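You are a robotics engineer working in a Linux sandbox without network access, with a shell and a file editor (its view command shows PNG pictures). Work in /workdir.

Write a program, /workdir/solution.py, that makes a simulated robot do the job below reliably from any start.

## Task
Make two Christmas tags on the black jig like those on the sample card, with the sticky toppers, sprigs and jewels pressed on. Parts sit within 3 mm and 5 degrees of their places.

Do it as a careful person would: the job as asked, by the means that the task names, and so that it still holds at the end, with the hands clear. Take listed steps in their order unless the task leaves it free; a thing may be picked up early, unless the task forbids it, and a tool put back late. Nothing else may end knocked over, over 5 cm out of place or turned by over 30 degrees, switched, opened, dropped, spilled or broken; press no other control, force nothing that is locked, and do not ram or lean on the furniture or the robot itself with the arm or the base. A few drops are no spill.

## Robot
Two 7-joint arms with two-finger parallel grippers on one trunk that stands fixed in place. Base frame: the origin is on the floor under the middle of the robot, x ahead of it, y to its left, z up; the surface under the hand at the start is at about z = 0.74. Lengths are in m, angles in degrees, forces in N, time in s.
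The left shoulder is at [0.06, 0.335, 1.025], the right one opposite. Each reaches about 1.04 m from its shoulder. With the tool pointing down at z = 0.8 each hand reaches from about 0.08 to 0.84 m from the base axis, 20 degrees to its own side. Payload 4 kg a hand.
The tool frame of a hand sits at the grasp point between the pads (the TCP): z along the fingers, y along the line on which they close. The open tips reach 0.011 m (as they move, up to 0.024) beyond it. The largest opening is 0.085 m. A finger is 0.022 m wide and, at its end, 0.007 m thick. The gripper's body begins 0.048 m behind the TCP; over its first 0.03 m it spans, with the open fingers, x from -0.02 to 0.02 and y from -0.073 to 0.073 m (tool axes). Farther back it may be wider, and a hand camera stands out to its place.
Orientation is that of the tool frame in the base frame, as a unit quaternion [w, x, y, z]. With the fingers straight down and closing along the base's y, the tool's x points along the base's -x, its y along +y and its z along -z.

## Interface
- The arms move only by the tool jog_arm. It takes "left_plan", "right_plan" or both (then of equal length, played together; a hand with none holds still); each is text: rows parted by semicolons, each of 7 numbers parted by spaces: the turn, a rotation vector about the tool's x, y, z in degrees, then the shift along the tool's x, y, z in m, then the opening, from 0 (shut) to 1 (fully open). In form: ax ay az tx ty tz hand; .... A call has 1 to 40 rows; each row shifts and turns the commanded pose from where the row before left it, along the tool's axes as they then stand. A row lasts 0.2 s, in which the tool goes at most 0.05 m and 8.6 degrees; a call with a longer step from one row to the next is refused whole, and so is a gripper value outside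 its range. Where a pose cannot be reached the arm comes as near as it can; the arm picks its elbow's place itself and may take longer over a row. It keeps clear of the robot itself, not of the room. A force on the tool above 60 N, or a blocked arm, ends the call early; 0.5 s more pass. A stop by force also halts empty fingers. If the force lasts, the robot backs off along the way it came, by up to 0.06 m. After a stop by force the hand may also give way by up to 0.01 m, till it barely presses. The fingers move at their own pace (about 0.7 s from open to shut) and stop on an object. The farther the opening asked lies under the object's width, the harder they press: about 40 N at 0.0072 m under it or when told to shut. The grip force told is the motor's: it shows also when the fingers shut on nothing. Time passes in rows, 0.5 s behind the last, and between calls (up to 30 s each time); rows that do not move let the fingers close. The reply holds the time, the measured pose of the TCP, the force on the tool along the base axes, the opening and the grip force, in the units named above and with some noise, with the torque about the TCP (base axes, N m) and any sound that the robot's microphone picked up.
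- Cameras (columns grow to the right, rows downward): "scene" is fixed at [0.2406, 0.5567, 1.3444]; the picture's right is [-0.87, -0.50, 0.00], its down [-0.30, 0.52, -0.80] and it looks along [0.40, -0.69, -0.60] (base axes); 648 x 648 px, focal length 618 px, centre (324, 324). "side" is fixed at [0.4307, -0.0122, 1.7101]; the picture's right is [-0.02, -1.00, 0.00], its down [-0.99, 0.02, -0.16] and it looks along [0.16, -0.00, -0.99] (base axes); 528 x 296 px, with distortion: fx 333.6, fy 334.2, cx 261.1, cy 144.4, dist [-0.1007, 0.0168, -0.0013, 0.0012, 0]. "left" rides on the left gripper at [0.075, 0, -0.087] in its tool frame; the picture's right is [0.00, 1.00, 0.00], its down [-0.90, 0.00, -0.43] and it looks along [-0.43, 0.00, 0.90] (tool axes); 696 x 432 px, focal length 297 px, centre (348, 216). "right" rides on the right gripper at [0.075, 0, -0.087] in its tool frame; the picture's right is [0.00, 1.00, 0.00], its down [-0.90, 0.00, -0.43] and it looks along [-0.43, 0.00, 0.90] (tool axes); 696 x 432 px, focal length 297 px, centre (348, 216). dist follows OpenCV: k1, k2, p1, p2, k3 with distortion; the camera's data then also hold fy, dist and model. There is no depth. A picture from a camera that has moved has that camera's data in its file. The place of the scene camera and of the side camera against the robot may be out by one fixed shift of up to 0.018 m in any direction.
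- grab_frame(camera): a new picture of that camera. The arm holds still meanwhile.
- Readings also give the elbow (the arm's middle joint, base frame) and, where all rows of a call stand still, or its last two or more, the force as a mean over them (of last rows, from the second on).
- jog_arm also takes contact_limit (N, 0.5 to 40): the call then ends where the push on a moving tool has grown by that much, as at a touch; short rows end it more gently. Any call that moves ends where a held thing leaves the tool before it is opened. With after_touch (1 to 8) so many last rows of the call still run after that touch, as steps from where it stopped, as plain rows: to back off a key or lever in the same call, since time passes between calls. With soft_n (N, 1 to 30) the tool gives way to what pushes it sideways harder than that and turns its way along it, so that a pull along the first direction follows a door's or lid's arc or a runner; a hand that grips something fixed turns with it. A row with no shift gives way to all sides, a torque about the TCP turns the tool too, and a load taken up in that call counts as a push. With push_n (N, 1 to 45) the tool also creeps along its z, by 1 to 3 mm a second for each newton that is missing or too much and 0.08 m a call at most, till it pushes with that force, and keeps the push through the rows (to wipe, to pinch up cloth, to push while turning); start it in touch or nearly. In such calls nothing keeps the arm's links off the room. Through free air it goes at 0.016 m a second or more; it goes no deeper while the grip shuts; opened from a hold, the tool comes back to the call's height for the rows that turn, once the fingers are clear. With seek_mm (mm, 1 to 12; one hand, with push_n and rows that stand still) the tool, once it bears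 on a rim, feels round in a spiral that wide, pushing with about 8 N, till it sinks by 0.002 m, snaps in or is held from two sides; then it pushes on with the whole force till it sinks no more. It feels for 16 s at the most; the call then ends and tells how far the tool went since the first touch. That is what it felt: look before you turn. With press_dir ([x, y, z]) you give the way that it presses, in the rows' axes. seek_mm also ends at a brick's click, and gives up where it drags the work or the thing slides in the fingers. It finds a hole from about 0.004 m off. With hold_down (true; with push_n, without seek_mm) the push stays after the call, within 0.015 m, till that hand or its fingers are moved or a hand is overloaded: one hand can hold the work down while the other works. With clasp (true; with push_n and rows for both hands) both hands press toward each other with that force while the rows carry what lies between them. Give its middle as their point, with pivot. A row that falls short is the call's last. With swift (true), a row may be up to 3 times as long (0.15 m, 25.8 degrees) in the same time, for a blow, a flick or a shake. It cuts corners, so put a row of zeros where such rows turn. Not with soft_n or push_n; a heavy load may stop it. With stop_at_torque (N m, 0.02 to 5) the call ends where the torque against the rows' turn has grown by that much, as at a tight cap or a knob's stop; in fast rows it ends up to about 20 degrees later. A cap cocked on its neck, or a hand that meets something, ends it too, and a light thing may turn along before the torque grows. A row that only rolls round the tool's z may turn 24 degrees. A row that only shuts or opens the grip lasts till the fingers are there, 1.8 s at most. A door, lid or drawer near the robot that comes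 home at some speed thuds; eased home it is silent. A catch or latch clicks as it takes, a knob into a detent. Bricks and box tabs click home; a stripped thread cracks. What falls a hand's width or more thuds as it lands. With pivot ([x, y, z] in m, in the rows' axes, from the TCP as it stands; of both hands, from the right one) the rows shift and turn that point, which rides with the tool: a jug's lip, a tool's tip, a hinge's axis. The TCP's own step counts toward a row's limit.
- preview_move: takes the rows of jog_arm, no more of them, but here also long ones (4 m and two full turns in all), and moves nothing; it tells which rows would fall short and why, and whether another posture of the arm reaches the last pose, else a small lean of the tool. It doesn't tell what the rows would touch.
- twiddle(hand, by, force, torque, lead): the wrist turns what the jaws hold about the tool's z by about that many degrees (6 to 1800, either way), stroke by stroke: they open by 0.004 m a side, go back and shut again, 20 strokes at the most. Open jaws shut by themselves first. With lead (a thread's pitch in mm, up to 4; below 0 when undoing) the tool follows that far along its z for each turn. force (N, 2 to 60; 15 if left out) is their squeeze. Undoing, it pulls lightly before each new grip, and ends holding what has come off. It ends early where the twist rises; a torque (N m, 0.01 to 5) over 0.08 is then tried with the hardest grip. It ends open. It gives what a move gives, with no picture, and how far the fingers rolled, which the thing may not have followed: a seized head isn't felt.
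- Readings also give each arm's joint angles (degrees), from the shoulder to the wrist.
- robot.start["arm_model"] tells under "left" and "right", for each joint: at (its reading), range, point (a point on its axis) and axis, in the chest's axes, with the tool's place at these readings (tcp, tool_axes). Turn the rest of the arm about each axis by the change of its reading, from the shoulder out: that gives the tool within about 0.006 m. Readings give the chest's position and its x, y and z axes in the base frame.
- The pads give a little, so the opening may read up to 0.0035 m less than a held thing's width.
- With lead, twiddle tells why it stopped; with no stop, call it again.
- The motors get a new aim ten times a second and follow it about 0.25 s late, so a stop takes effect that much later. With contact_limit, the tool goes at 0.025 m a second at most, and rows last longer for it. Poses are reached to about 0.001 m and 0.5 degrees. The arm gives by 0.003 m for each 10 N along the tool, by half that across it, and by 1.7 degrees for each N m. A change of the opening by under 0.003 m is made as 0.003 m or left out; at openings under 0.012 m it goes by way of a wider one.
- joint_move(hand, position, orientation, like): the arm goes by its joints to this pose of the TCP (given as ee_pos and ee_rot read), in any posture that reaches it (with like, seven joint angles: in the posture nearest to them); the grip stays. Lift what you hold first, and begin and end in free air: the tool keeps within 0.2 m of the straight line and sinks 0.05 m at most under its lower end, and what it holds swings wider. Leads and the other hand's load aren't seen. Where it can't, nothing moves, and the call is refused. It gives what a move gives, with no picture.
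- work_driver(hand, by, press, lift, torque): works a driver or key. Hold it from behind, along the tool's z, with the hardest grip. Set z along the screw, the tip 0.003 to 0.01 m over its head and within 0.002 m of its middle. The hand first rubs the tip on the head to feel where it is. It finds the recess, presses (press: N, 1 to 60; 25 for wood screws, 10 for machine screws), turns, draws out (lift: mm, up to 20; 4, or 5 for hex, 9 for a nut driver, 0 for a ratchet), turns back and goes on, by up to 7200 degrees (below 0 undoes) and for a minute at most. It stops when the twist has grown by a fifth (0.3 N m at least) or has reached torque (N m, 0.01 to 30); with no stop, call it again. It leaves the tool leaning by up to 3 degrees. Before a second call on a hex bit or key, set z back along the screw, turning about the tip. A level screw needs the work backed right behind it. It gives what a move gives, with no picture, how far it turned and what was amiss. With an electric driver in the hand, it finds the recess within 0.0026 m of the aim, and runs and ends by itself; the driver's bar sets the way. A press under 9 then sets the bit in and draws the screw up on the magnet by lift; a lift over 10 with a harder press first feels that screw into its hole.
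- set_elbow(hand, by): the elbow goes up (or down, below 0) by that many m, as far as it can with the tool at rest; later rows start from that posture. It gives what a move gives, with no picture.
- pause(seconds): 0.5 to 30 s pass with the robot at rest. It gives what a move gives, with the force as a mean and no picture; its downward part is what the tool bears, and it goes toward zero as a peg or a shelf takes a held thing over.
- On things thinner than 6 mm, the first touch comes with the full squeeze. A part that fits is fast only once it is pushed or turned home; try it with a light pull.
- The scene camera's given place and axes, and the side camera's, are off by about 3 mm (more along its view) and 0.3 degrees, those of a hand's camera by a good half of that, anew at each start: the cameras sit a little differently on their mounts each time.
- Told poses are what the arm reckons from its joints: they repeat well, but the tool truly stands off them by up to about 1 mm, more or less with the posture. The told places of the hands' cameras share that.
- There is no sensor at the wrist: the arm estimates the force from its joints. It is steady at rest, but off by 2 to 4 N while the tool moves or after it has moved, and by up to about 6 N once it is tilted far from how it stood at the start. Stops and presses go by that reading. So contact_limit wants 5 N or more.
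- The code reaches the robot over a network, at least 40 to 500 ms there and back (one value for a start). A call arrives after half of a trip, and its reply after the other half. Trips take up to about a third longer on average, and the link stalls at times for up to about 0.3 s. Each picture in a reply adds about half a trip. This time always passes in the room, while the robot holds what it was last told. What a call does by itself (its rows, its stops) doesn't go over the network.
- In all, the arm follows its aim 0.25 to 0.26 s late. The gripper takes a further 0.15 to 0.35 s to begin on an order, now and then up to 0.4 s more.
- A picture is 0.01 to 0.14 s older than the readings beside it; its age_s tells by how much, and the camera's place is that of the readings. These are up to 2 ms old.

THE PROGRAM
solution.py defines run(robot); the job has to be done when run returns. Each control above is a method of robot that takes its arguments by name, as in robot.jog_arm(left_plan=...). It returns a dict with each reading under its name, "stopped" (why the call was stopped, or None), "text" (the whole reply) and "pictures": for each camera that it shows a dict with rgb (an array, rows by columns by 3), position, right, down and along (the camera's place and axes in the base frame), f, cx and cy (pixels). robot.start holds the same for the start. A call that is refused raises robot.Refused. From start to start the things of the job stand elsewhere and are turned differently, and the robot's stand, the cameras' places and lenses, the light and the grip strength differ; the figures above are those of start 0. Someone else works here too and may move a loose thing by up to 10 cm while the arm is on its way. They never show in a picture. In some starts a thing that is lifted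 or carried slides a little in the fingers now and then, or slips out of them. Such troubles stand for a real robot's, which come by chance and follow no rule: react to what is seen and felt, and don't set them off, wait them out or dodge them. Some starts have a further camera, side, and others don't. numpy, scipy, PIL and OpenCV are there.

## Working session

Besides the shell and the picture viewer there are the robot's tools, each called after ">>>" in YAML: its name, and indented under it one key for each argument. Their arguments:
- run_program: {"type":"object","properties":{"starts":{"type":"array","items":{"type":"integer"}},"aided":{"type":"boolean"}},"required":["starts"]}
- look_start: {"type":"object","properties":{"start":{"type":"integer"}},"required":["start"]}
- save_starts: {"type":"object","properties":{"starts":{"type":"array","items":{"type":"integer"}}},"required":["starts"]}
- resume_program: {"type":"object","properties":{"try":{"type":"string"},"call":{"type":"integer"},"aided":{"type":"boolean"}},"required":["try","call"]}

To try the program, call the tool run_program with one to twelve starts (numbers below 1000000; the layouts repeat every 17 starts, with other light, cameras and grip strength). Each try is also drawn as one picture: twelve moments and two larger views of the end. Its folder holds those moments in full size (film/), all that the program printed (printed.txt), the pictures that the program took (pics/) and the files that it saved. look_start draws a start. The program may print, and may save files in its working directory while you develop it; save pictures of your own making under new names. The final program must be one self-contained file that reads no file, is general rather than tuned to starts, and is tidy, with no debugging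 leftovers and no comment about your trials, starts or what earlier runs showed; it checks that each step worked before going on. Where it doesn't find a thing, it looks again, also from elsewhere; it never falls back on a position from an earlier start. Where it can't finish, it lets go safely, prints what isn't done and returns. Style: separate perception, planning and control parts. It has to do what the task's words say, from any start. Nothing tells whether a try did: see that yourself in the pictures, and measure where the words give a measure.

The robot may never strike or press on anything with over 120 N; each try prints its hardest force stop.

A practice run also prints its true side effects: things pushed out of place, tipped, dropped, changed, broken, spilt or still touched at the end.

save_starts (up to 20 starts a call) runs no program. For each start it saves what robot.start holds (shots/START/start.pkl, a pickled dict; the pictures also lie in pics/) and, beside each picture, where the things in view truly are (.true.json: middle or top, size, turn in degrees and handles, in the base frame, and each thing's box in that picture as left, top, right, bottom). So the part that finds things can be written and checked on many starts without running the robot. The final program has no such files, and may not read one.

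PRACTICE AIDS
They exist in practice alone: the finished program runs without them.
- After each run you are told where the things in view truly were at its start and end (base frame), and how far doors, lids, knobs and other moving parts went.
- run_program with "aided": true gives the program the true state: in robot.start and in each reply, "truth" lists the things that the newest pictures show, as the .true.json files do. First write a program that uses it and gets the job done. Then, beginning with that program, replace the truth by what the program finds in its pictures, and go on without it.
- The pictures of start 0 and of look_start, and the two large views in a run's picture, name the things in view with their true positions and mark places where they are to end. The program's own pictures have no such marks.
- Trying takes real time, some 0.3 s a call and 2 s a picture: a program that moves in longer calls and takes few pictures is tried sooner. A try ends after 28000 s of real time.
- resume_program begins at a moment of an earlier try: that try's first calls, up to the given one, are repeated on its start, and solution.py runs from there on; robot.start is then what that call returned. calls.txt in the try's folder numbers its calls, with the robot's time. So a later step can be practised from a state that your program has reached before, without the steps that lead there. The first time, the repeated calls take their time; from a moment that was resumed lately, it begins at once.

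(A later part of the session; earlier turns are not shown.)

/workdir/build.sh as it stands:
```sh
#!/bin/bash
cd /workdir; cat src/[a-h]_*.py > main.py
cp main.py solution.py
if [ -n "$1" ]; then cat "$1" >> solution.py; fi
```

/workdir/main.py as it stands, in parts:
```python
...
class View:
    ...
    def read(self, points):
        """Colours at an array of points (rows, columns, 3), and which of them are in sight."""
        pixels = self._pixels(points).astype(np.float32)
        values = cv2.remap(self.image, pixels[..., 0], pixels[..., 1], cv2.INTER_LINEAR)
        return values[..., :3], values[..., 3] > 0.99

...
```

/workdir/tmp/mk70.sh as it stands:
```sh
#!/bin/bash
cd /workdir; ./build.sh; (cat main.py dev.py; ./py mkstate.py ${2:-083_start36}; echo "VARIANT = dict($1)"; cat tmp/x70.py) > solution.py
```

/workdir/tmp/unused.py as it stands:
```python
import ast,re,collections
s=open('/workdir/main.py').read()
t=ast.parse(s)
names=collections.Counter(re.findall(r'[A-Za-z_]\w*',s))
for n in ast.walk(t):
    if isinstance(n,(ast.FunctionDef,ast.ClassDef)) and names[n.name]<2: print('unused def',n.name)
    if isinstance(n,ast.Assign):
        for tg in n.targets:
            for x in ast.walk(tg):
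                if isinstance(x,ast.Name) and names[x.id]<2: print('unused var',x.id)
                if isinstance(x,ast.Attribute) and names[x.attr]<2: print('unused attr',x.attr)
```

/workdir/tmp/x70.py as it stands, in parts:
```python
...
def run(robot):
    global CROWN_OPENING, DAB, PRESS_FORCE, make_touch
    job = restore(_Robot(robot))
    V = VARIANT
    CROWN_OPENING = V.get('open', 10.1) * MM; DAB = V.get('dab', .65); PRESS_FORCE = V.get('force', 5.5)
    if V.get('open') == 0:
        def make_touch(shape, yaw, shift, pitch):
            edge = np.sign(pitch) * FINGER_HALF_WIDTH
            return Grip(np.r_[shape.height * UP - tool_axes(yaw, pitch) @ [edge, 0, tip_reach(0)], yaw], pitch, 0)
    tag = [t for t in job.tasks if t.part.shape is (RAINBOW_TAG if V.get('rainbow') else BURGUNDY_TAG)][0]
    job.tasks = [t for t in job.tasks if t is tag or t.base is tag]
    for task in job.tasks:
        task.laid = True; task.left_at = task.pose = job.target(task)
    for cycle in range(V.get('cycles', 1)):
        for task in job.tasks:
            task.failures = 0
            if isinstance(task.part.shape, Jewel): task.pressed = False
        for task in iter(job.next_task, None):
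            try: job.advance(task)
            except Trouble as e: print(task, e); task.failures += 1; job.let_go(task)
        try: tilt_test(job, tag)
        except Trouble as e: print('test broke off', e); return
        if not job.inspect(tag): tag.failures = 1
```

```bash
cd /workdir && ./py - <<'EOF'
s=open('/workdir/tmp/x70.py').read()
a=s.index("    if V.get('open') == 0:"); b=s.index("    tag = [t for t in job.tasks if t.part.shape is (RAIN")
open('/workdir/tmp/x70.py','w').write(s[:a]+s[b:])
EOF
grep -c make_touch tmp/x70.py; tmp/mk70.sh "cycles=10"
```

```text
1
```

>>> resume_program:
  try: "083_start36"
  call: 424
  aided: true

```text
start 36: the program ran to its end; ended at 1910 s after 901 calls; force stops 0; side effects: none; picture: runs/087_start36/film.png
truly, at the start (base frame, m): thick rainbow tag middle [0.664, 0.131, 0.763], turned -98.0 degrees; white joy topper middle [0.511, 0.12, 0.765], turned -98.0 degrees; fir sprig middle [0.688, 0.055, 0.765], turned -98.0 degrees; berry sprig middle [0.633, 0.062, 0.765], turned -98.0 degrees; silver jewel middle [0.579, 0.07, 0.765], turned -98.0 degrees; thick burgundy tag middle [0.717, -0.294, 0.763], turned -89.0 degrees; gold joy topper middle [0.567, -0.263, 0.765], turned -89.0 degrees; gold jewel middle [0.751, -0.221, 0.765], turned -89.0 degrees; gold jewel middle [0.696, -0.222, 0.765], turned -89.0 degrees; gold jewel middle [0.641, -0.222, 0.765], turned -89.0 degrees; burgundy trimmings board middle [0.652, -0.262, 0.751], turned -89.0 degrees; letter s block middle [0.545, -0.39, 0.752], turned -85.0 degrees; letter x block middle [0.625, -0.39, 0.752], turned -93.0 degrees; letter r block middle [0.545, -0.455, 0.752], turned -88.0 degrees; letter e block middle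 [0.705, -0.39, 0.752], turned -95.0 degrees; red wedge middle [0.625, -0.455, 0.75], turned -90.0 degrees
truly, at the end (base frame, m): thick rainbow tag middle [0.574, -0.031, 0.757], turned -90.0 degrees; white joy topper middle [0.57, -0.032, 0.76], turned -90.0 degrees; fir sprig middle [0.605, -0.029, 0.76], turned -82.0 degrees; berry sprig middle [0.534, -0.023, 0.761], turned -89.0 degrees; silver jewel middle [0.543, -0.05, 0.761], turned 15.0 degrees; thick burgundy tag middle [0.574, -0.117, 0.757], turned -90.0 degrees; gold joy topper middle [0.571, -0.117, 0.76], turned -90.0 degrees; gold jewel middle [0.606, -0.102, 0.761], turned -89.0 degrees; gold jewel middle [0.545, -0.134, 0.761], turned -87.0 degrees; gold jewel middle [0.533, -0.11, 0.761], turned -86.0 degrees; sample card middle [0.735, -0.075, 0.745], turned -90.0 degrees; burgundy trimmings board middle [0.652, -0.264, 0.751], turned -89.0 degrees; rainbow trimmings board middle [0.595, 0.108, 0.751], turned -99.0 degrees; letter x block middle [0.625, -0.39, 0.752], turned -93.0 degrees; letter s block middle [0.545, -0.39, 0.752], turned -85.0 degrees; red album page middle [0.559, 0.28, 0.757], turned -90.0 degrees
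BONDS tilt 70 gold t ok, gold j ok, gold j ok, gold j ok
BONDS tilt 70 gold t ok, gold j ok, gold j ok, gold j ok
BONDS tilt 70 gold t ok, gold j ok, gold j ok, gold j ok
BONDS tilt 70 gold t ok, gold j ok, gold j ok, gold j ok
BONDS tilt 70 gold t ok, gold j ok, gold j ok, gold j ok
BONDS tilt 70 gold t ok, gold j ok, gold j ok, gold j ok
BONDS tilt 70 gold t ok, gold j ok, gold j ok, gold j ok
gold jewel CLING followed v145 1.00 TRUE 534 -112 z763 yaw 2 tilt 3
gold jewel on the burgundy tag it clung to the fingers
gold jewel CLING followed v151 1.00 TRUE 545 -135 z762 yaw 1 tilt 3
gold jewel CLING followed v153 0.75 TRUE 546 -135 z761 yaw 4 tilt 6
gold jewel CLING followed v155 0.62 TRUE 545 -134 z763 yaw 3 tilt 4
gold jewel on the burgundy tag it clung to the fingers
BONDS tilt 70 gold t ok, gold j ok, gold j ok, gold j ok
BONDS tilt 70 gold t ok, gold j ok, gold j ok, gold j ok
gold jewel CLING followed v200 0.75 TRUE 545 -135 z762 yaw 4 tilt 6
gold jewel on the burgundy tag it clung to the fingers
gold jewel CLING followed v217 1.00 TRUE 533 -112 z762 yaw 0 tilt 3
gold jewel on the burgundy tag it clung to the fingers
gold jewel CLING followed v224 1.00 TRUE 545 -134 z762 yaw 3 tilt 3
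gold jewel on the burgundy tag it clung to the fingers
BONDS tilt 70 gold t ok, gold j ok, gold j ok, gold j ok
```

```bash
cd /workdir; d=$(ls -d runs/* | tail -1); echo $d; grep "press F\|followed" $d/dev.txt | paste - - | sed 's/calls/c/; s/pitch//; s/followed//; s/press F//; s/  */ /g' | cut -c1-150 | head -50
```

```text
runs/087_start36
 [0.1 0.8 5.5] c 1 dz -0.4 (554.1 -140.6 788.1 -29.7) -0 w 0.0 call 6	 v3 -0.25,0.00 TRUE 546 -135 z758 yaw 1 tilt 0
 [0.5 0.1 5.3] c 1 dz -0.4 (615.2 -102.7 788.1 0.3) -0 w 0.0 call 23	 v8 -0.12,-0.12 TRUE 606 -102 z758 yaw 1 tilt 0
 [1.1 0.7 4.9] c 1 dz -0.6 (530.8 -120.5 787.9 -105.1) -0 w 0.0 call 37	 v13 0.25,0.25 TRUE 534 -111 z758 yaw 1 tilt 0
 [1.8 0.3 4.8] c 1 dz -0.8 (570.7 -118.3 786.6 -0.6) -0 w 0.0 call 52	 v18 0.12,0.00 TRUE 571 -117 z758 yaw 0 tilt 0
 [ 0. -0.1 6.2] c 1 dz -0.6 (552.4 -141.3 787.9 -29.9) -0 w 0.0 call 85	 v24 0.12,0.12 TRUE 545 -135 z758 yaw 1 tilt 0
 [-0.1 -0.1 6.8] c 2 dz -0.5 (614.6 -103.4 788.0 -0.1) -0 w 0.0 call 100	 v29 0.00,0.00 TRUE 606 -103 z758 yaw 1 tilt 0
 [-1.5 0.6 5.3] c 1 dz -0.6 (540.6 -116.6 787.9 -29.7) -0 w 0.0 call 116	 v34 0.00,0.00 TRUE 534 -111 z758 yaw 1 tilt 0
 [0.5 0.2 5.2] c 1 dz -0.4 (553.0 -140.8 788.1 -30.9) -0 w 0.0 call 150	 v41 -0.12,-0.12 TRUE 545 -135 z758 yaw 0 tilt 0
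 [-0.1 0.7 5.7] c 1 dz -0.5 (614.6 -103.2 788.0 -0.5) -0 w 0.0 call 164	 v46 0.00,0.00 TRUE 606 -103 z758 yaw 1 tilt 0
 [0.2 0.6 4.8] c 1 dz -0.4 (531.5 -120.3 788.1 -105.7) -0 w 0.0 call 179	 v51 0.25,0.38 TRUE 534 -112 z758 yaw 1 tilt 0
 [-0.2 -0.3 6.9] c 1 dz -0.7 (552.8 -140.5 787.8 -30.5) -0 w 0.0 call 216	 v59 0.12,0.12 TRUE 545 -136 z758 yaw 1 tilt 0
 [-0.8 -0.1 6.1] c 1 dz -0.4 (614.4 -103.3 788.1 -0.7) -0 w 0.0 call 231	 v64 0.12,0.00 TRUE 606 -103 z758 yaw 1 tilt 0
 [ 0.5 -0.7 4.9] c 1 dz -0.6 (530.8 -121.1 787.9 -105.1) -0 w 0.0 call 249	 v70 0.00,0.00 TRUE 534 -112 z758 yaw 1 tilt 0
 [1.7 1. 6.8] c 1 dz -0.7 (553.3 -141.1 787.8 -30.6) -0 w 0.0 call 280	 v76 0.00,0.00 TRUE 545 -136 z758 yaw 1 tilt 0
 [ 0.8 -0.3 6. ] c 1 dz -0.4 (614.5 -103.8 788.1 -0.3) -0 w 0.0 call 294	 v81 0.00,0.00 TRUE 606 -103 z758 yaw 1 tilt 0
 [ 1. -0.1 5.1] c 1 dz -0.5 (541.1 -116.6 788.0 -30.4) -0 w 0.0 call 312	 v88 0.00,0.00 TRUE 534 -112 z758 yaw 1 tilt 0
 [-0.2 0.3 5.1] c 1 dz -0.4 (552.8 -141.5 788.1 -30.7) -0 w 0.0 call 342	 v94 -0.12,0.00 TRUE 545 -136 z758 yaw 1 tilt 0
 [1.6 0.7 4.8] c 1 dz -0.4 (615.2 -104.7 788.1 0.1) -0 w 0.0 call 360	 v101 0.12,0.00 TRUE 606 -103 z758 yaw 1 tilt 0
 [-0.9 -0.2 5.8] c 1 dz -0.3 (541.3 -117.9 788.2 -29.9) -0 w 0.0 call 381	 v108 0.12,0.12 TRUE 534 -112 z758 yaw 1 tilt 0
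 [ 1.4 -0.4 4.7] c 1 dz -0.4 (553.9 -141.2 788.1 -29.9) -0 w 0.0 call 418	 v116 0.00,0.00 TRUE 546 -136 z758 yaw 1 tilt 0
 [ 0. -0.7 4.2] c 1 dz -0.3 (614.5 -103.3 788.2 0.0) -0 w 0.0 call 433	 v121 0.00,0.00 TRUE 606 -103 z758 yaw 1 tilt 0
 [ 0.5 -0.3 4.9] c 1 dz -0.4 (531.0 -121.5 788.1 -105.2) -0 w 0.0 call 451	 v127 0.25,0.25 TRUE 534 -112 z758 yaw 1 tilt 0
 [-0.2 -0.2 6.7] c 1 dz -0.6 (553.8 -142.1 787.9 -30.3) -0 w 0.0 call 484	 v135 -0.25,-0.25 TRUE 545 -136 z758 yaw 1 tilt 0
 [-0.6 -0.1 6.2] c 1 dz -0.3 (614.4 -103.2 788.2 0.2) -0 w 0.0 call 498	 v140 0.00,0.00 TRUE 606 -102 z758 yaw 2 tilt 0
 [ 0.1 -0.6 4.9] c 1 dz -0.5 (531.5 -121.2 788.0 -105.3) -0 w 0.0 call 512	gold jewel CLING v145 1.00 TRUE 534 -112 z763 yaw 2 tilt 3
 [ 0.9 -0.8 10.6] c 1 dz -0.9 (530.6 -120.9 787.6 -105.3) -0 w 0.0 call 517	 v147 0.00,0.00 TRUE 533 -111 z758 yaw 0 tilt 0
 [-0.8 0.6 7.2] c 1 dz -0.6 (552.3 -140.4 787.9 -29.7) -0 w 0.0 call 533	gold jewel CLING v151 1.00 TRUE 545 -135 z762 yaw 1 tilt 3
 [0.5 0.4 9.7] c 1 dz -0.5 (551.9 -139.2 788.0 -29.7) -0 w 0.0 call 538	gold jewel CLING v153 0.75 TRUE 546 -135 z761 yaw 4 tilt 6
 [-0.5 -0.8 9.5] c 1 dz -0.4 (552.4 -139.7 788.1 -29.8) -0 w 0.0 call 544	gold jewel CLING v155 0.62 TRUE 545 -134 z763 yaw 3 tilt 4
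 [-0.4 -1.2 11. ] c 1 dz -0.4 (552.4 -139.7 788.1 -30.0) -0 w 0.0 call 550	 v157 0.00,0.00 TRUE 546 -135 z758 yaw 4 tilt 0
 [-0.3 1.4 4.8] c 1 dz -0.2 (552.8 -139.7 788.3 -29.5) -0 w 0.0 call 565	 v162 0.00,0.00 TRUE 545 -135 z758 yaw 4 tilt 0
 [1. 0.5 4.6] c 1 dz -0.4 (614.9 -102.1 788.1 0.8) -0 w 0.0 call 579	 v167 -0.12,-0.12 TRUE 606 -102 z758 yaw 2 tilt 0
 [1.3 0.9 6.7] c 1 dz -0.7 (530.7 -122.2 787.8 -104.5) -0 w 0.0 call 595	 v173 0.00,0.00 TRUE 533 -112 z758 yaw 1 tilt 0
 [1. 0.3 4.2] c 1 dz -0.5 (570.1 -118.2 786.9 -0.3) -0 w 0.0 call 610	 v178 -0.12,-0.12 TRUE 571 -118 z758 yaw 1 tilt 0
 [ 1.3 -0.3 4.8] c 1 dz -0.5 (551.9 -139.5 788.0 -29.9) -0 w 0.0 call 642	 v184 0.00,0.00 TRUE 545 -134 z758 yaw 3 tilt 0
 [0.8 0.3 6.6] c 2 dz -0.4 (614.1 -102.4 788.1 0.5) -0 w 0.0 call 657	 v189 0.12,0.12 TRUE 606 -102 z758 yaw 1 tilt 0
 [0.6 0.2 5.9] c 1 dz -0.4 (530.0 -121.2 788.1 -104.4) -0 w 0.0 call 674	 v194 0.12,0.00 TRUE 533 -111 z758 yaw 1 tilt 0
 [-0.1 0. 5.6] c 1 dz -0.1 (551.9 -139.9 788.4 -30.2) -0 w 0.0 call 706	gold jewel CLING v200 0.75 TRUE 545 -135 z762 yaw 4 tilt 6
 [ 1.5 -0.5 12.6] c 1 dz -0.3 (552.2 -139.3 788.2 -30.2) -0 w 0.0 call 711	 v202 0.00,0.00 TRUE 546 -134 z758 yaw 3 tilt 0
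 [1.7 0.3 5.2] c 1 dz -0.4 (552.8 -139.8 788.1 -29.9) -0 w 0.0 call 726	 v207 -0.12,-0.12 TRUE 545 -134 z758 yaw 3 tilt 0
 [1.3 0.5 6.7] c 2 dz -0.2 (614.8 -102.2 788.3 0.3) -0 w 0.0 call 742	 v212 0.00,0.00 TRUE 606 -102 z758 yaw 1 tilt 0
 [-0.5 -2.1 5.8] c 1 dz -0.3 (529.9 -121.2 788.2 -104.7) -0 w 0.0 call 757	gold jewel CLING v217 1.00 TRUE 533 -112 z762 yaw 0 tilt 3
 [ 0.3 -1.3 9.9] c 1 dz -0.4 (530.0 -120.2 788.1 -104.7) -0 w 0.0 call 762	 v219 0.12,0.00 TRUE 533 -111 z758 yaw 4 tilt 0
 [ 0. -1.3 5.3] c 1 dz -0.4 (551.8 -140.1 788.1 -29.9) -0 w 0.0 call 778	gold jewel CLING v224 1.00 TRUE 545 -134 z762 yaw 3 tilt 3
 [ 0.1 -0.6 10.2] c 1 dz -0.3 (551.9 -139.0 788.2 -29.9) -0 w 0.0 call 783	 v226 0.00,0.00 TRUE 545 -134 z758 yaw 3 tilt 0
 [ 0.3 -1.1 5.1] c 1 dz -0.5 (552.0 -139.2 788.0 -29.9) -0 w 0.0 call 798	 v231 0.00,0.00 TRUE 545 -134 z758 yaw 3 tilt 0
 [-1.7 -0.2 4.7] c 1 dz -0.3 (613.8 -102.1 788.2 -0.0) -0 w 0.0 call 815	 v236 0.00,0.00 TRUE 606 -102 z758 yaw 1 tilt 0
 [-0.6 -0.3 6.9] c 1 dz -0.5 (530.2 -120.0 788.0 -105.4) -0 w 0.0 call 831	 v242 -0.12,-0.12 TRUE 533 -110 z758 yaw 4 tilt 0
 [-0.1 -0.6 4.9] c 1 dz -0.7 (570.2 -118.1 786.7 -0.7) -0 w 0.0 call 848	 v247 0.00,0.00 TRUE 571 -117 z758 yaw 0 tilt 0
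```

```bash
cd /workdir && cp -r src tmp/src_v12 && ./build.sh && ./py tmp/unused.py; awk 'length>120' src/*.py; ./build.sh dev.py
```

```text
unused def __str__
```

>>> run_program:
  starts: [64,49,55,56,61,65,52,59]
  aided: true

```text
start 64: the program ran to its end; ended at 1030 s after 538 calls; force stops 0; side effects: none; picture: runs/088_start64/film.png
truly, at the start (base frame, m): thick rainbow tag middle [0.748, 0.144, 0.763], turned -92.0 degrees; white joy topper middle [0.597, 0.115, 0.765], turned -92.0 degrees; fir sprig middle [0.781, 0.071, 0.765], turned -92.0 degrees; berry sprig middle [0.726, 0.072, 0.765], turned -92.0 degrees; silver jewel middle [0.671, 0.073, 0.765], turned -92.0 degrees; thick burgundy tag middle [0.707, -0.312, 0.763], turned -92.0 degrees; gold joy topper middle [0.558, -0.274, 0.765], turned -92.0 degrees; gold jewel middle [0.744, -0.241, 0.765], turned -92.0 degrees; gold jewel middle [0.689, -0.239, 0.765], turned -92.0 degrees; gold jewel middle [0.634, -0.237, 0.765], turned -92.0 degrees; burgundy trimmings board middle [0.643, -0.277, 0.751], turned -92.0 degrees; letter s block middle [0.645, -0.39, 0.752], turned -85.0 degrees; rainbow trimmings board middle [0.682, 0.113, 0.751], turned -92.0 degrees; letter r block middle [0.645, -0.455, 0.752], turned -88.0 degrees; letter x block middle [0.725, -0.39, 0.752], turned -93.0 degrees; red album page middle [0.659, 0.28, 0.757], turned -90.0 degrees
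truly, at the end (base frame, m): thick rainbow tag middle [0.4, 0.149, 0.741], turned -90.0 degrees; white joy topper middle [0.397, 0.15, 0.744], turned -90.0 degrees; fir sprig middle [0.431, 0.153, 0.744], turned -82.0 degrees; berry sprig middle [0.359, 0.158, 0.744], turned -91.0 degrees; silver jewel middle [0.368, 0.13, 0.745], turned 19.0 degrees; thick burgundy tag middle [0.396, -0.151, 0.741], turned -90.0 degrees; gold joy topper middle [0.392, -0.151, 0.745], turned -90.0 degrees; gold jewel middle [0.354, -0.145, 0.745], turned -90.0 degrees; gold jewel middle [0.367, -0.167, 0.745], turned -83.0 degrees; gold jewel middle [0.428, -0.138, 0.745], turned -89.0 degrees; letter s block middle [0.645, -0.39, 0.752], turned -85.0 degrees; letter r block middle [0.645, -0.455, 0.752], turned -88.0 degrees; burgundy trimmings board middle [0.643, -0.278, 0.751], turned -92.0 degrees; red album page middle [0.659, 0.28, 0.757], turned -90.0 degrees; letter x block middle [0.725, -0.39, 0.752], turned -93.0 degrees; album back middle [0.705, 0.46, 0.751], turned -90.0 degrees
silver jewel CLING followed v75 0.88 TRUE 643 -51 z762 yaw 109 tilt 5
silver jewel CLING followed v77 0.75 TRUE 643 -51 z761 yaw 111 tilt 15
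silver jewel CLING followed v79 0.75 TRUE 643 -51 z762 yaw 110 tilt 5
silver jewel CLING followed v81 0.75 TRUE 643 -51 z762 yaw 110 tilt 6
silver jewel on the rainbow tag: it clung to the fingers
gold jewel CLING followed v109 0.88 TRUE 646 -135 z762 yaw 2 tilt 3
gold jewel on the burgundy tag: it clung to the fingers
Both tags are made.
END t 940.0 cpu 130 call 504
FINAL thick burgundy tag z [0.756, 0.758] gold j 1.2/1, gold j 1.1, gold j 1.2, gold j 1.4
BONDS tilt 81 gold t ok, gold j ok, gold j ok, gold j ok
FINAL thick rainbow tag z [0.756, 0.758] white  1.2/0, fir sp 0.4/-0, berry 0.4/0, silver 1.6
BONDS tilt 80 berry  ok, fir sp ok, white  ok, silver ok

start 49: the program ran to its end; ended at 1922 s after 1103 calls; force stops 0; side effects: none; picture: runs/088_start49/film.png
truly, at the start (base frame, m): thick rainbow tag middle [0.632, 0.287, 0.763], turned -96.0 degrees; white joy topper middle [0.48, 0.27, 0.765], turned -96.0 degrees; fir sprig middle [0.659, 0.212, 0.765], turned -96.0 degrees; berry sprig middle [0.605, 0.217, 0.765], turned -96.0 degrees; silver jewel middle [0.55, 0.222, 0.765], turned -96.0 degrees; thick burgundy tag middle [0.765, -0.155, 0.763], turned -84.0 degrees; gold joy topper middle [0.612, -0.137, 0.765], turned -84.0 degrees; gold jewel middle [0.792, -0.079, 0.765], turned -84.0 degrees; gold jewel middle [0.738, -0.085, 0.765], turned -84.0 degrees; gold jewel middle [0.683, -0.09, 0.765], turned -84.0 degrees; letter s block middle [0.595, -0.24, 0.752], turned -85.0 degrees; letter r block middle [0.595, -0.305, 0.752], turned -88.0 degrees; letter x block middle [0.675, -0.24, 0.752], turned -93.0 degrees; burgundy trimmings board middle [0.697, -0.129, 0.751], turned -84.0 degrees; rainbow trimmings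 board middle [0.564, 0.261, 0.751], turned -96.0 degrees; red wedge middle [0.675, -0.305, 0.75], turned -90.0 degrees
truly, at the end (base frame, m): thick rainbow tag middle [0.401, 0.15, 0.741], turned -90.0 degrees; white joy topper middle [0.398, 0.149, 0.745], turned -89.0 degrees; fir sprig middle [0.432, 0.154, 0.744], turned -82.0 degrees; berry sprig middle [0.36, 0.158, 0.745], turned -90.0 degrees; silver jewel middle [0.37, 0.131, 0.745], turned 19.0 degrees; thick burgundy tag middle [0.401, -0.151, 0.741], turned -90.0 degrees; gold joy topper middle [0.397, -0.15, 0.744], turned -90.0 degrees; gold jewel middle [0.433, -0.136, 0.745], turned -16.0 degrees; red album page middle [0.609, 0.43, 0.757], turned -90.0 degrees; letter r block middle [0.595, -0.305, 0.752], turned -88.0 degrees; rainbow trimmings board middle [0.565, 0.26, 0.751], turned -96.0 degrees; letter s block middle [0.595, -0.24, 0.752], turned -85.0 degrees; type holder middle [0.655, -0.43, 0.748], turned -90.0 degrees; red wedge middle [0.675, -0.305, 0.75], turned -90.0 degrees; gold album cover middle [0.695, 0.43, 0.757], turned -90.0 degrees; page rest middle [0.695, 0.43, 0.748], turned -90.0 degrees
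96.3 -129.4 740.0 5.6)
gold jewel on the burgundy tag: it had to be set straight first
board (696.7 -129.5 740.0 5.6)
gold jewel on the burgundy tag: it had to be set straight first
board (696.3 -129.2 740.0 5.6)
gold jewel CLING followed v148 1.12 TRUE 584 39 z762 yaw 11 tilt 3
gold jewel CLING followed v150 1.25 TRUE 583 38 z761 yaw 10 tilt 15
gold jewel CLING followed v152 1.25 TRUE 583 38 z762 yaw 10 tilt 3
gold jewel CLING followed v154 1.12 TRUE 583 38 z762 yaw 19 tilt 1
gold jewel CLING followed v156 1.25 TRUE 584 38 z762 yaw 19 tilt 3
gold jewel on the burgundy tag: it clung to the fingers
gold jewel CLING followed v163 1.12 TRUE 584 38 z762 yaw 19 tilt 3
gold jewel on the burgundy tag: it clung to the fingers
gold jewel CLING followed v170 1.00 TRUE 584 37 z762 yaw 19 tilt 3
gold jewel CLING followed v172 0.88 TRUE 584 37 z761 yaw 20 tilt 16
gold jewel CLING followed v174 0.75 TRUE 584 37 z762 yaw 22 tilt 3
gold jewel CLING followed v176 0.88 TRUE 585 38 z762 yaw 22 tilt 3
gold jewel CLING followed v178 0.88 TRUE 585 38 z759 yaw 20 tilt 25
gold jewel on the burgundy tag: it clung to the fingers
gold jewel CLING followed v197 0.88 TRUE 655 43 z762 yaw 2 tilt 3
gold jewel CLING followed v199 0.75 TRUE 656 43 z761 yaw 2 tilt 2
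gold jewel CLING followed v201 0.75 TRUE 657 44 z761 yaw 2 tilt 3
gold jewel CLING followed v203 0.75 TRUE 657 44 z762 yaw 1 tilt 3
gold jewel CLING followed v205 0.12,0.00 TRUE 656 43 z757 yaw 6 tilt 31
gold jewel on the burgundy tag: it clung to the fingers
board (696.3 -129.4 740.0 5.6)
gold jewel on the burgundy tag: it slipped from the fingers
board (696.3 -129.5 740.0 5.6)
gold jewel on the burgundy tag: it had to be set straight first
board (696.4 -129.6 740.0 5.6)
gold jewel on the burgundy tag: it had to be set straight first
board (696.4 -129.7 740.0 5.6)
gold jewel CLING followed v261 0.62 TRUE 583 36 z762 yaw 20 tilt 3
gold jewel CLING followed v263 0.88 TRUE 584 36 z761 yaw 17 tilt 15
gold jewel CLING followed v265 0.75 TRUE 584 36 z762 yaw 19 tilt 3
gold jewel CLING followed v267 0.88 TRUE 584 36 z762 yaw 19 tilt 0
gold jewel on the burgundy tag: it clung to the fingers
Both tags are made.
END t 1843.5 cpu 279 call 1069
FINAL thick burgundy tag z [0.756, 0.758] gold j 0.7/1, gold j 1.0, gold j 1.4, gold j 1.2
BONDS tilt 80 gold t ok, gold j ok, gold j ok, gold j ok
FINAL thick rainbow tag z [0.756, 0.758] white  1.2/0, fir sp 1.3/-1, berry 1.4/0, silver 0.7
BONDS tilt 80 berry  ok, fir sp ok, white  ok, silver ok

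start 55: the program ran to its end; ended at 959 s after 529 calls; force stops 0; side effects: none; picture: runs/088_start55/film.png
truly, at the start (base frame, m): thick rainbow tag middle [0.675, 0.081, 0.763], turned -93.0 degrees; white joy topper middle [0.523, 0.055, 0.765], turned -93.0 degrees; fir sprig middle [0.706, 0.008, 0.765], turned -93.0 degrees; berry sprig middle [0.652, 0.01, 0.765], turned -93.0 degrees; silver jewel middle [0.597, 0.012, 0.765], turned -93.0 degrees; thick burgundy tag middle [0.615, -0.358, 0.763], turned -101.0 degrees; gold joy topper middle [0.475, -0.296, 0.765], turned -101.0 degrees; gold jewel middle [0.664, -0.293, 0.765], turned -101.0 degrees; gold jewel middle [0.61, -0.282, 0.765], turned -101.0 degrees; gold jewel middle [0.556, -0.271, 0.765], turned -101.0 degrees; burgundy trimmings board middle [0.558, -0.313, 0.751], turned -101.0 degrees; red album page middle [0.559, 0.23, 0.757], turned -90.0 degrees; letter s block middle [0.545, -0.44, 0.752], turned -85.0 degrees; rainbow trimmings board middle [0.608, 0.051, 0.751], turned -93.0 degrees; gold album cover middle [0.645, 0.23, 0.757], turned -90.0 degrees; letter x block middle [0.625, -0.44, 0.752], turned -93.0 degrees
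truly, at the end (base frame, m): thick rainbow tag middle [0.4, 0.15, 0.741], turned -90.0 degrees; white joy topper middle [0.397, 0.15, 0.745], turned -90.0 degrees; fir sprig middle [0.431, 0.154, 0.744], turned -83.0 degrees; berry sprig middle [0.359, 0.159, 0.745], turned -90.0 degrees; silver jewel middle [0.369, 0.132, 0.745], turned -175.0 degrees; thick burgundy tag middle [0.4, -0.151, 0.741], turned -90.0 degrees; gold joy topper middle [0.396, -0.152, 0.745], turned -90.0 degrees; letter s block middle [0.545, -0.44, 0.752], turned -85.0 degrees; burgundy trimmings board middle [0.558, -0.313, 0.751], turned -101.0 degrees; letter r block middle [0.545, -0.505, 0.752], turned -88.0 degrees; red album page middle [0.559, 0.23, 0.757], turned -90.0 degrees; album back middle [0.605, 0.41, 0.751], turned -90.0 degrees; letter x block middle [0.625, -0.44, 0.752], turned -93.0 degrees; red wedge middle [0.625, -0.505, 0.75], turned -90.0 degrees; white album page middle [0.559, 0.59, 0.757], turned -90.0 degrees; gold album cover middle [0.645, 0.23, 0.757], turned -90.0 degrees
board (558.0 -312.2 740.0 -11.1)
silver jewel on the rainbow tag: it slipped from the fingers
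board (608.4 51.6 740.0 -2.4)
silver jewel on the rainbow tag: the fingers met something on the way down
board (608.4 51.4 740.0 -2.4)
Both tags are made.
END t 877.3 cpu 169 call 497
FINAL thick burgundy tag z [0.756, 0.758] gold j 0.4/1, gold j 1.2, gold j 0.8, gold j 0.9
BONDS tilt 80 gold t ok, gold j ok, gold j ok, gold j ok
FINAL thick rainbow tag z [0.756, 0.758] white  2.4/0, fir sp 1.3/-1, berry 0.9/0, silver 1.3
BONDS tilt 80 berry  ok, fir sp ok, white  ok, silver ok

start 56: the program ran to its end; ended at 1281 s after 798 calls; force stops 0; side effects: none; picture: runs/088_start56/film.png
truly, at the start (base frame, m): thick rainbow tag middle [0.59, 0.241, 0.763], turned -84.0 degrees; white joy topper middle [0.444, 0.192, 0.765], turned -84.0 degrees; fir sprig middle [0.632, 0.173, 0.765], turned -84.0 degrees; berry sprig middle [0.577, 0.166, 0.765], turned -84.0 degrees; silver jewel middle [0.523, 0.16, 0.765], turned -84.0 degrees; thick burgundy tag middle [0.613, -0.202, 0.763], turned -85.0 degrees; gold joy topper middle [0.461, -0.182, 0.765], turned -85.0 degrees; gold jewel middle [0.641, -0.126, 0.765], turned -85.0 degrees; gold jewel middle [0.586, -0.131, 0.765], turned -85.0 degrees; gold jewel middle [0.532, -0.136, 0.765], turned -85.0 degrees; burgundy trimmings board middle [0.545, -0.175, 0.751], turned -85.0 degrees; letter s block middle [0.495, -0.29, 0.752], turned -85.0 degrees; letter x block middle [0.575, -0.29, 0.752], turned -93.0 degrees; letter r block middle [0.495, -0.355, 0.752], turned -88.0 degrees; letter e block middle [0.655, -0.29, 0.752], turned -95.0 degrees; red album page middle [0.509, 0.38, 0.757], turned -90.0 degrees
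truly, at the end (base frame, m): thick rainbow tag middle [0.4, 0.151, 0.754], turned -91.0 degrees; white joy topper middle [0.396, 0.151, 0.757], turned -91.0 degrees; fir sprig middle [0.43, 0.154, 0.765], turned -83.0 degrees; berry sprig middle [0.361, 0.161, 0.748], turned -92.0 degrees; silver jewel middle [0.367, 0.133, 0.75], turned 57.0 degrees; thick burgundy tag middle [0.399, -0.15, 0.752], turned -90.0 degrees; gold joy topper middle [0.394, -0.15, 0.755], turned -90.0 degrees; gold jewel middle [0.37, -0.167, 0.75], turned -90.0 degrees; gold jewel middle [0.429, -0.136, 0.763], turned -89.0 degrees; gold jewel middle [0.358, -0.144, 0.748], turned -87.0 degrees; red album page middle [0.509, 0.38, 0.757], turned -90.0 degrees; letter r block middle [0.495, -0.355, 0.752], turned -88.0 degrees; letter s block middle [0.495, -0.29, 0.752], turned -85.0 degrees; red wedge middle [0.575, -0.355, 0.75], turned -90.0 degrees; gold album cover middle [0.595, 0.38, 0.757], turned -90.0 degrees; type holder middle [0.555, -0.48, 0.748], turned -90.0 degrees
berry sprig on the rainbow tag: it slipped from the fingers
board (529.1 202.3 740.0 6.1)
silver jewel CLING followed v86 0.88 TRUE 494 49 z762 yaw 145 tilt 5
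silver jewel CLING followed v88 0.75 TRUE 493 49 z762 yaw 144 tilt 6
silver jewel CLING followed v90 0.50,0.12 TRUE 492 49 z763 yaw 147 tilt 15
silver jewel CLING followed v93 0.75 TRUE 492 50 z763 yaw 148 tilt 5
silver jewel on the rainbow tag: it clung to the fingers
gold jewel CLING followed v132 1.25 TRUE 484 -13 z762 yaw 1 tilt 3
gold jewel CLING followed v134 1.00 TRUE 485 -14 z762 yaw 1 tilt 4
gold jewel CLING followed v136 0.38,0.25 TRUE 485 -14 z762 yaw 1 tilt 3
gold jewel CLING followed v139 1.25 TRUE 485 -14 z762 yaw 0 tilt 3
gold jewel on the burgundy tag: it clung to the fingers
gold jewel CLING followed v145 0.75 TRUE 497 -36 z762 yaw 1 tilt 4
gold jewel CLING followed v147 0.88 TRUE 496 -37 z761 yaw 1 tilt 3
gold jewel CLING followed v149 1.25 TRUE 496 -37 z758 yaw -3 tilt 0
gold jewel CLING followed v151 0.88 TRUE 496 -38 z762 yaw -2 tilt 5
gold jewel on the burgundy tag: it clung to the fingers
board (544.8 -174.4 740.0 4.6)
gold jewel on the burgundy tag: it slipped from the fingers
board (544.8 -174.3 740.0 4.7)
board (545.1 -174.4 740.0 4.6)
Both tags are made.
END t 1205.9 cpu 195 call 766
FINAL thick burgundy tag z [0.756, 0.758] gold j 0.4/1, gold j 0.2, gold j 0.8, gold j 0.1
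BONDS tilt 80 gold t ok, gold j ok, gold j ok, gold j ok
FINAL thick rainbow tag z [0.756, 0.758] white  0.2/0, fir sp 0.4/-0, berry 1.1/-1, silver 1.6
BONDS tilt 88 berry  LOST, fir sp LOST, white  ok, silver ok
BONDS test broke off: it slipped from the fingers

start 61: the program ran to its end; ended at 1236 s after 803 calls; force stops 0; side effects: none; picture: runs/088_start61/film.png
truly, at the start (base frame, m): thick rainbow tag middle [0.74, 0.29, 0.763], turned -90.0 degrees; white joy topper middle [0.589, 0.258, 0.765], turned -90.0 degrees; fir sprig middle [0.774, 0.218, 0.765], turned -90.0 degrees; berry sprig middle [0.719, 0.217, 0.765], turned -90.0 degrees; silver jewel middle [0.664, 0.217, 0.765], turned -90.0 degrees; thick burgundy tag middle [0.713, -0.172, 0.763], turned -99.0 degrees; gold joy topper middle [0.57, -0.117, 0.765], turned -99.0 degrees; gold jewel middle [0.759, -0.105, 0.765], turned -99.0 degrees; gold jewel middle [0.705, -0.097, 0.765], turned -99.0 degrees; gold jewel middle [0.65, -0.089, 0.765], turned -99.0 degrees; red album page middle [0.559, 0.43, 0.757], turned -90.0 degrees; gold album cover middle [0.645, 0.43, 0.757], turned -90.0 degrees; page rest middle [0.645, 0.43, 0.748], turned -90.0 degrees; rainbow trimmings board middle [0.674, 0.257, 0.751], turned -90.0 degrees; letter s block middle [0.545, -0.24, 0.752], turned -85.0 degrees; blue album page middle [0.731, 0.43, 0.757], turned -90.0 degrees
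truly, at the end (base frame, m): thick rainbow tag middle [0.4, 0.152, 0.741], turned -90.0 degrees; white joy topper middle [0.396, 0.151, 0.745], turned -90.0 degrees; fir sprig middle [0.431, 0.154, 0.744], turned -82.0 degrees; berry sprig middle [0.359, 0.158, 0.745], turned -90.0 degrees; silver jewel middle [0.368, 0.132, 0.745], turned 19.0 degrees; thick burgundy tag middle [0.401, -0.151, 0.741], turned -90.0 degrees; gold joy topper middle [0.398, -0.151, 0.744], turned -90.0 degrees; gold jewel middle [0.432, -0.137, 0.745], turned -163.0 degrees; gold jewel middle [0.372, -0.17, 0.745], turned -90.0 degrees; gold jewel middle [0.361, -0.146, 0.745], turned -92.0 degrees; red album page middle [0.559, 0.43, 0.757], turned -90.0 degrees; letter r block middle [0.545, -0.305, 0.752], turned -88.0 degrees; letter s block middle [0.545, -0.24, 0.752], turned -85.0 degrees; type holder middle [0.605, -0.43, 0.748], turned -90.0 degrees; red wedge middle [0.625, -0.305, 0.75], turned -90.0 degrees; gold album cover middle [0.645, 0.43, 0.757], turned -90.0 degrees
gold jewel CLING followed v104 0.50,0.62 TRUE 534 37 z758 yaw 1 tilt 0
gold jewel on the burgundy tag: it clung to the fingers
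gold jewel CLING followed v116 0.88 TRUE 534 36 z760 yaw -3 tilt 17
gold jewel on the burgundy tag: it clung to the fingers
gold jewel CLING followed v122 0.88 TRUE 545 14 z763 yaw 0 tilt 1
gold jewel CLING followed v124 0.75 TRUE 547 12 z761 yaw 0 tilt 15
gold jewel CLING followed v126 0.00,0.12 TRUE 546 12 z761 yaw -1 tilt 15
gold jewel CLING followed v129 0.75 TRUE 546 13 z762 yaw -1 tilt 4
gold jewel on the burgundy tag: it clung to the fingers
board (654.1 -131.1 740.0 -9.2)
gold jewel CLING followed v159 0.88 TRUE 607 46 z762 yaw -71 tilt 3
gold jewel CLING followed v161 0.75 TRUE 607 47 z762 yaw -70 tilt 3
gold jewel CLING followed v163 0.88 TRUE 607 46 z762 yaw -73 tilt 3
gold jewel CLING followed v165 1.00 TRUE 607 46 z763 yaw -73 tilt 4
gold jewel on the burgundy tag: it clung to the fingers
gold jewel CLING followed v179 0.88 TRUE 535 36 z762 yaw 0 tilt 3
gold jewel CLING followed v181 1.12 TRUE 535 37 z760 yaw -1 tilt 15
gold jewel CLING followed v183 0.75 TRUE 534 37 z762 yaw 0 tilt 15
gold jewel CLING followed v185 0.88 TRUE 535 36 z763 yaw -1 tilt 1
gold jewel on the burgundy tag: it clung to the fingers
gold jewel CLING followed v192 0.75 TRUE 546 13 z762 yaw 0 tilt 1
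gold jewel on the burgundy tag: it clung to the fingers
Both tags are made.
END t 1157.9 cpu 153 call 772
FINAL thick burgundy tag z [0.756, 0.758] gold j 1.2/1, gold j 1.2, gold j 2.1, gold j 2.2
BONDS tilt 80 gold t ok, gold j ok, gold j ok, gold j ok
FINAL thick rainbow tag z [0.756, 0.758] white  1.0/0, fir sp 0.4/-0, berry 1.3/0, silver 2.0
BONDS tilt 80 berry  ok, fir sp ok, white  ok, silver ok

start 65: the program ran to its end; ended at 749 s after 470 calls; force stops 0; side effects: none; picture: runs/088_start65/film.png
truly, at the start (base frame, m): thick rainbow tag middle [0.586, 0.147, 0.763], turned -86.0 degrees; white joy topper middle [0.438, 0.104, 0.765], turned -86.0 degrees; fir sprig middle [0.625, 0.078, 0.765], turned -86.0 degrees; berry sprig middle [0.571, 0.073, 0.765], turned -86.0 degrees; silver jewel middle [0.516, 0.069, 0.765], turned -86.0 degrees; thick burgundy tag middle [0.599, -0.316, 0.763], turned -102.0 degrees; gold joy topper middle [0.459, -0.254, 0.765], turned -102.0 degrees; gold jewel middle [0.648, -0.252, 0.765], turned -102.0 degrees; gold jewel middle [0.594, -0.241, 0.765], turned -102.0 degrees; gold jewel middle [0.54, -0.23, 0.765], turned -102.0 degrees; red album page middle [0.509, 0.28, 0.757], turned -90.0 degrees; rainbow trimmings board middle [0.523, 0.11, 0.751], turned -86.0 degrees; gold album cover middle [0.595, 0.28, 0.757], turned -90.0 degrees; page rest middle [0.595, 0.28, 0.748], turned -90.0 degrees; blue album page middle [0.681, 0.28, 0.757], turned -90.0 degrees; burgundy trimmings board middle [0.542, -0.271, 0.751], turned -102.0 degrees
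truly, at the end (base frame, m): thick rainbow tag middle [0.401, 0.149, 0.755], turned -90.0 degrees; white joy topper middle [0.397, 0.149, 0.759], turned -89.0 degrees; fir sprig middle [0.432, 0.153, 0.759], turned -82.0 degrees; berry sprig middle [0.36, 0.158, 0.759], turned -90.0 degrees; silver jewel middle [0.369, 0.131, 0.759], turned 55.0 degrees; thick burgundy tag middle [0.401, -0.151, 0.741], turned -90.0 degrees; gold joy topper middle [0.396, -0.15, 0.745], turned -90.0 degrees; gold jewel middle [0.372, -0.168, 0.745], turned -89.0 degrees; gold jewel middle [0.36, -0.145, 0.745], turned -88.0 degrees; letter s block middle [0.495, -0.39, 0.752], turned -85.0 degrees; letter r block middle [0.495, -0.455, 0.752], turned -88.0 degrees; red album page middle [0.509, 0.28, 0.757], turned -90.0 degrees; letter x block middle [0.575, -0.39, 0.752], turned -93.0 degrees; burgundy trimmings board middle [0.541, -0.271, 0.751], turned -102.0 degrees; red wedge middle [0.575, -0.455, 0.75], turned -90.0 degrees; album back middle [0.555, 0.46, 0.751], turned -90.0 degrees
Both tags are made.
END t 673.4 cpu 134 call 437
FINAL thick burgundy tag z [0.756, 0.758] gold j 0.4/1, gold j 1.3, gold j 0.9, gold j 0.2
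BONDS tilt 80 gold t ok, gold j ok, gold j ok, gold j ok
FINAL thick rainbow tag z [0.756, 0.758] white  0.2/0, fir sp 0.4/-1, berry 1.1/0, silver 1.2
BONDS tilt 81 berry  ok, fir sp ok, white  ok, silver ok

start 52: the program ran to its end; ended at 1274 s after 663 calls; force stops 0; side effects: none; picture: runs/088_start52/film.png
truly, at the start (base frame, m): thick rainbow tag middle [0.689, 0.243, 0.763], turned -90.0 degrees; white joy topper middle [0.539, 0.209, 0.765], turned -90.0 degrees; fir sprig middle [0.724, 0.171, 0.765], turned -90.0 degrees; berry sprig middle [0.669, 0.17, 0.765], turned -90.0 degrees; silver jewel middle [0.614, 0.169, 0.765], turned -90.0 degrees; thick burgundy tag middle [0.719, -0.195, 0.763], turned -81.0 degrees; gold joy topper middle [0.566, -0.187, 0.765], turned -81.0 degrees; gold jewel middle [0.741, -0.118, 0.765], turned -81.0 degrees; gold jewel middle [0.687, -0.127, 0.765], turned -81.0 degrees; gold jewel middle [0.633, -0.136, 0.765], turned -81.0 degrees; rainbow trimmings board middle [0.624, 0.209, 0.751], turned -90.0 degrees; red album page middle [0.609, 0.38, 0.757], turned -90.0 degrees; gold album cover middle [0.695, 0.38, 0.757], turned -90.0 degrees; page rest middle [0.695, 0.38, 0.748], turned -90.0 degrees; type holder middle [0.655, -0.48, 0.748], turned -90.0 degrees; blue album page middle [0.781, 0.38, 0.757], turned -90.0 degrees
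truly, at the end (base frame, m): thick rainbow tag middle [0.401, 0.151, 0.741], turned -90.0 degrees; white joy topper middle [0.398, 0.151, 0.745], turned -90.0 degrees; fir sprig middle [0.432, 0.154, 0.744], turned -82.0 degrees; berry sprig middle [0.361, 0.159, 0.745], turned -90.0 degrees; silver jewel middle [0.37, 0.132, 0.745], turned 18.0 degrees; thick burgundy tag middle [0.401, -0.15, 0.741], turned -90.0 degrees; gold joy topper middle [0.397, -0.149, 0.744], turned -90.0 degrees; gold jewel middle [0.372, -0.167, 0.745], turned -89.0 degrees; gold jewel middle [0.432, -0.135, 0.745], turned -88.0 degrees; gold jewel middle [0.36, -0.144, 0.745], turned -89.0 degrees; letter r block middle [0.595, -0.355, 0.752], turned -88.0 degrees; red album page middle [0.609, 0.38, 0.757], turned -90.0 degrees; letter s block middle [0.595, -0.29, 0.752], turned -85.0 degrees; red wedge middle [0.675, -0.355, 0.75], turned -90.0 degrees; type holder middle [0.655, -0.48, 0.748], turned -90.0 degrees; letter x block middle [0.675, -0.29, 0.752], turned -93.0 degrees
gold jewel CLING followed v105 0.88 TRUE 656 -3 z762 yaw 2 tilt 3
gold jewel CLING followed v107 0.75 TRUE 656 -4 z762 yaw 2 tilt 3
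gold jewel CLING followed v109 0.75 TRUE 657 -4 z762 yaw 2 tilt 3
gold jewel CLING followed v111 0.75 TRUE 656 -4 z763 yaw 2 tilt 4
gold jewel on the burgundy tag: it clung to the fingers
gold jewel CLING followed v123 0.88 TRUE 584 -12 z762 yaw 1 tilt 3
gold jewel on the burgundy tag: it clung to the fingers
gold jewel on the burgundy tag: it is not in its place
board (648.0 -173.7 740.0 9.3)
Both tags are made.
END t 1187.7 cpu 166 call 632
FINAL thick burgundy tag z [0.756, 0.758] gold j 1.2/2, gold j 1.0, gold j 0.8, gold j 0.9
BONDS tilt 80 gold t ok, gold j ok, gold j ok, gold j ok
FINAL thick rainbow tag z [0.756, 0.758] white  1.2/0, fir sp 0.4/-0, berry 0.9/0, silver 1.0
BONDS tilt 80 berry  ok, fir sp ok, white  ok, silver ok

start 59: the program ran to its end; ended at 4048 s after 2064 calls; force stops 0; side effects: none; picture: runs/088_start59/film.png
truly, at the start (base frame, m): thick rainbow tag middle [0.713, 0.131, 0.763], turned -93.0 degrees; white joy topper middle [0.562, 0.105, 0.765], turned -93.0 degrees; fir sprig middle [0.745, 0.058, 0.765], turned -93.0 degrees; berry sprig middle [0.69, 0.059, 0.765], turned -93.0 degrees; silver jewel middle [0.635, 0.062, 0.765], turned -93.0 degrees; thick burgundy tag middle [0.653, -0.301, 0.763], turned -95.0 degrees; gold joy topper middle [0.507, -0.254, 0.765], turned -95.0 degrees; gold jewel middle [0.695, -0.232, 0.765], turned -95.0 degrees; gold jewel middle [0.64, -0.227, 0.765], turned -95.0 degrees; gold jewel middle [0.586, -0.221, 0.765], turned -95.0 degrees; burgundy trimmings board middle [0.592, -0.262, 0.751], turned -95.0 degrees; rainbow trimmings board middle [0.647, 0.101, 0.751], turned -93.0 degrees; red album page middle [0.609, 0.28, 0.757], turned -90.0 degrees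; letter s block middle [0.595, -0.39, 0.752], turned -85.0 degrees; gold album cover middle [0.695, 0.28, 0.757], turned -90.0 degrees; letter r block middle [0.595, -0.455, 0.752], turned -88.0 degrees
truly, at the end (base frame, m): thick rainbow tag middle [0.625, -0.032, 0.757], turned -89.0 degrees; white joy topper middle [0.634, 0.017, 0.75], turned -77.0 degrees; fir sprig middle [0.626, -0.034, 0.76], turned -76.0 degrees; berry sprig middle [0.583, -0.023, 0.76], turned -89.0 degrees; silver jewel middle [0.595, -0.049, 0.761], turned 43.0 degrees; thick burgundy tag middle [0.399, -0.151, 0.741], turned -90.0 degrees; gold joy topper middle [0.394, -0.151, 0.744], turned -89.0 degrees; gold jewel middle [0.37, -0.168, 0.745], turned -89.0 degrees; gold jewel middle [0.358, -0.145, 0.745], turned -89.0 degrees; gold jewel middle [0.431, -0.136, 0.745], turned -89.0 degrees; letter s block middle [0.595, -0.39, 0.752], turned -85.0 degrees; letter r block middle [0.595, -0.455, 0.752], turned -88.0 degrees; red album page middle [0.609, 0.28, 0.757], turned -90.0 degrees; burgundy trimmings board middle [0.592, -0.263, 0.751], turned -96.0 degrees; letter x block middle [0.675, -0.39, 0.752], turned -93.0 degrees; album back middle [0.655, 0.46, 0.751], turned -90.0 degrees
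lt 5
silver jewel CLING followed v238 0.62 TRUE 595 -50 z762 yaw 135 tilt 6
silver jewel on the rainbow tag: it clung to the fingers
white topper on the rainbow tag: it is not seen where it was laid
board (645.8 100.6 740.0 -2.8)
white topper on the rainbow tag: it would not go down in its place
board (645.7 100.3 740.0 -2.8)
white topper on the rainbow tag: it would not go down in its place
board (645.6 100.5 740.0 -2.8)
white topper on the rainbow tag: it would not go down in its place
board (645.7 100.6 740.0 -2.8)
white topper on the rainbow tag: it would not go down in its place
board (646.0 100.4 740.0 -2.8)
white topper on the rainbow tag: it would not go down in its place
board (645.8 100.4 740.0 -2.8)
white topper on the rainbow tag: it would not go down in its place
board (646.0 100.5 740.0 -2.8)
white topper on the rainbow tag: it would not go down in its place
board (646.2 100.4 740.0 -2.8)
white topper on the rainbow tag: it would not go down in its place
board (645.8 100.3 740.0 -2.8)
white topper on the rainbow tag: it would not go down in its place
berry sprig CLING followed v423 0.88 TRUE 583 -23 z761 yaw 5 tilt 3
berry sprig on the rainbow tag: it clung to the fingers
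silver jewel CLING followed v431 0.88 TRUE 595 -48 z761 yaw 134 tilt 6
silver jewel on the rainbow tag: it clung to the fingers
board (645.9 100.4 740.0 -2.8)
silver jewel CLING followed v455 1.12 TRUE 594 -48 z762 yaw 134 tilt 3
silver jewel on the rainbow tag: it clung to the fingers
silver jewel CLING followed v462 0.75 TRUE 593 -49 z762 yaw 134 tilt 6
silver jewel CLING followed v464 0.88 TRUE 594 -49 z762 yaw 133 tilt 3
silver jewel CLING followed v466 0.88 TRUE 594 -49 z763 yaw 137 tilt 3
silver jewel CLING followed v468 0.75 TRUE 593 -49 z762 yaw 133 tilt 0
silver jewel on the rainbow tag: it clung to the fingers
berry sprig CLING followed v475 0.75 TRUE 583 -23 z762 yaw 0 tilt 2
berry sprig on the rainbow tag: it clung to the fingers
gold jewel CLING followed v497 0.88 TRUE 656 -104 z762 yaw 1 tilt 3
gold jewel on the burgundy tag: it clung to the fingers
Not done: fir sprig on the rainbow tag, white topper on the rainbow tag, silver jewel on the rainbow tag
END t 3961.1 cpu 1660 call 2031
FINAL thick burgundy tag z [0.756, 0.758] gold j 1.1/1, gold j 1.2, gold j 0.9, gold j 0.9
BONDS tilt 80 gold t ok, gold j ok, gold j ok, gold j ok
FINAL thick rainbow tag z [0.756, 0.758] white  8.2/-31, fir sp 29.2/6, berry 1.4/1, silver 1.3
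BONDS tilt 0 berry  LOST, silver LOST
```

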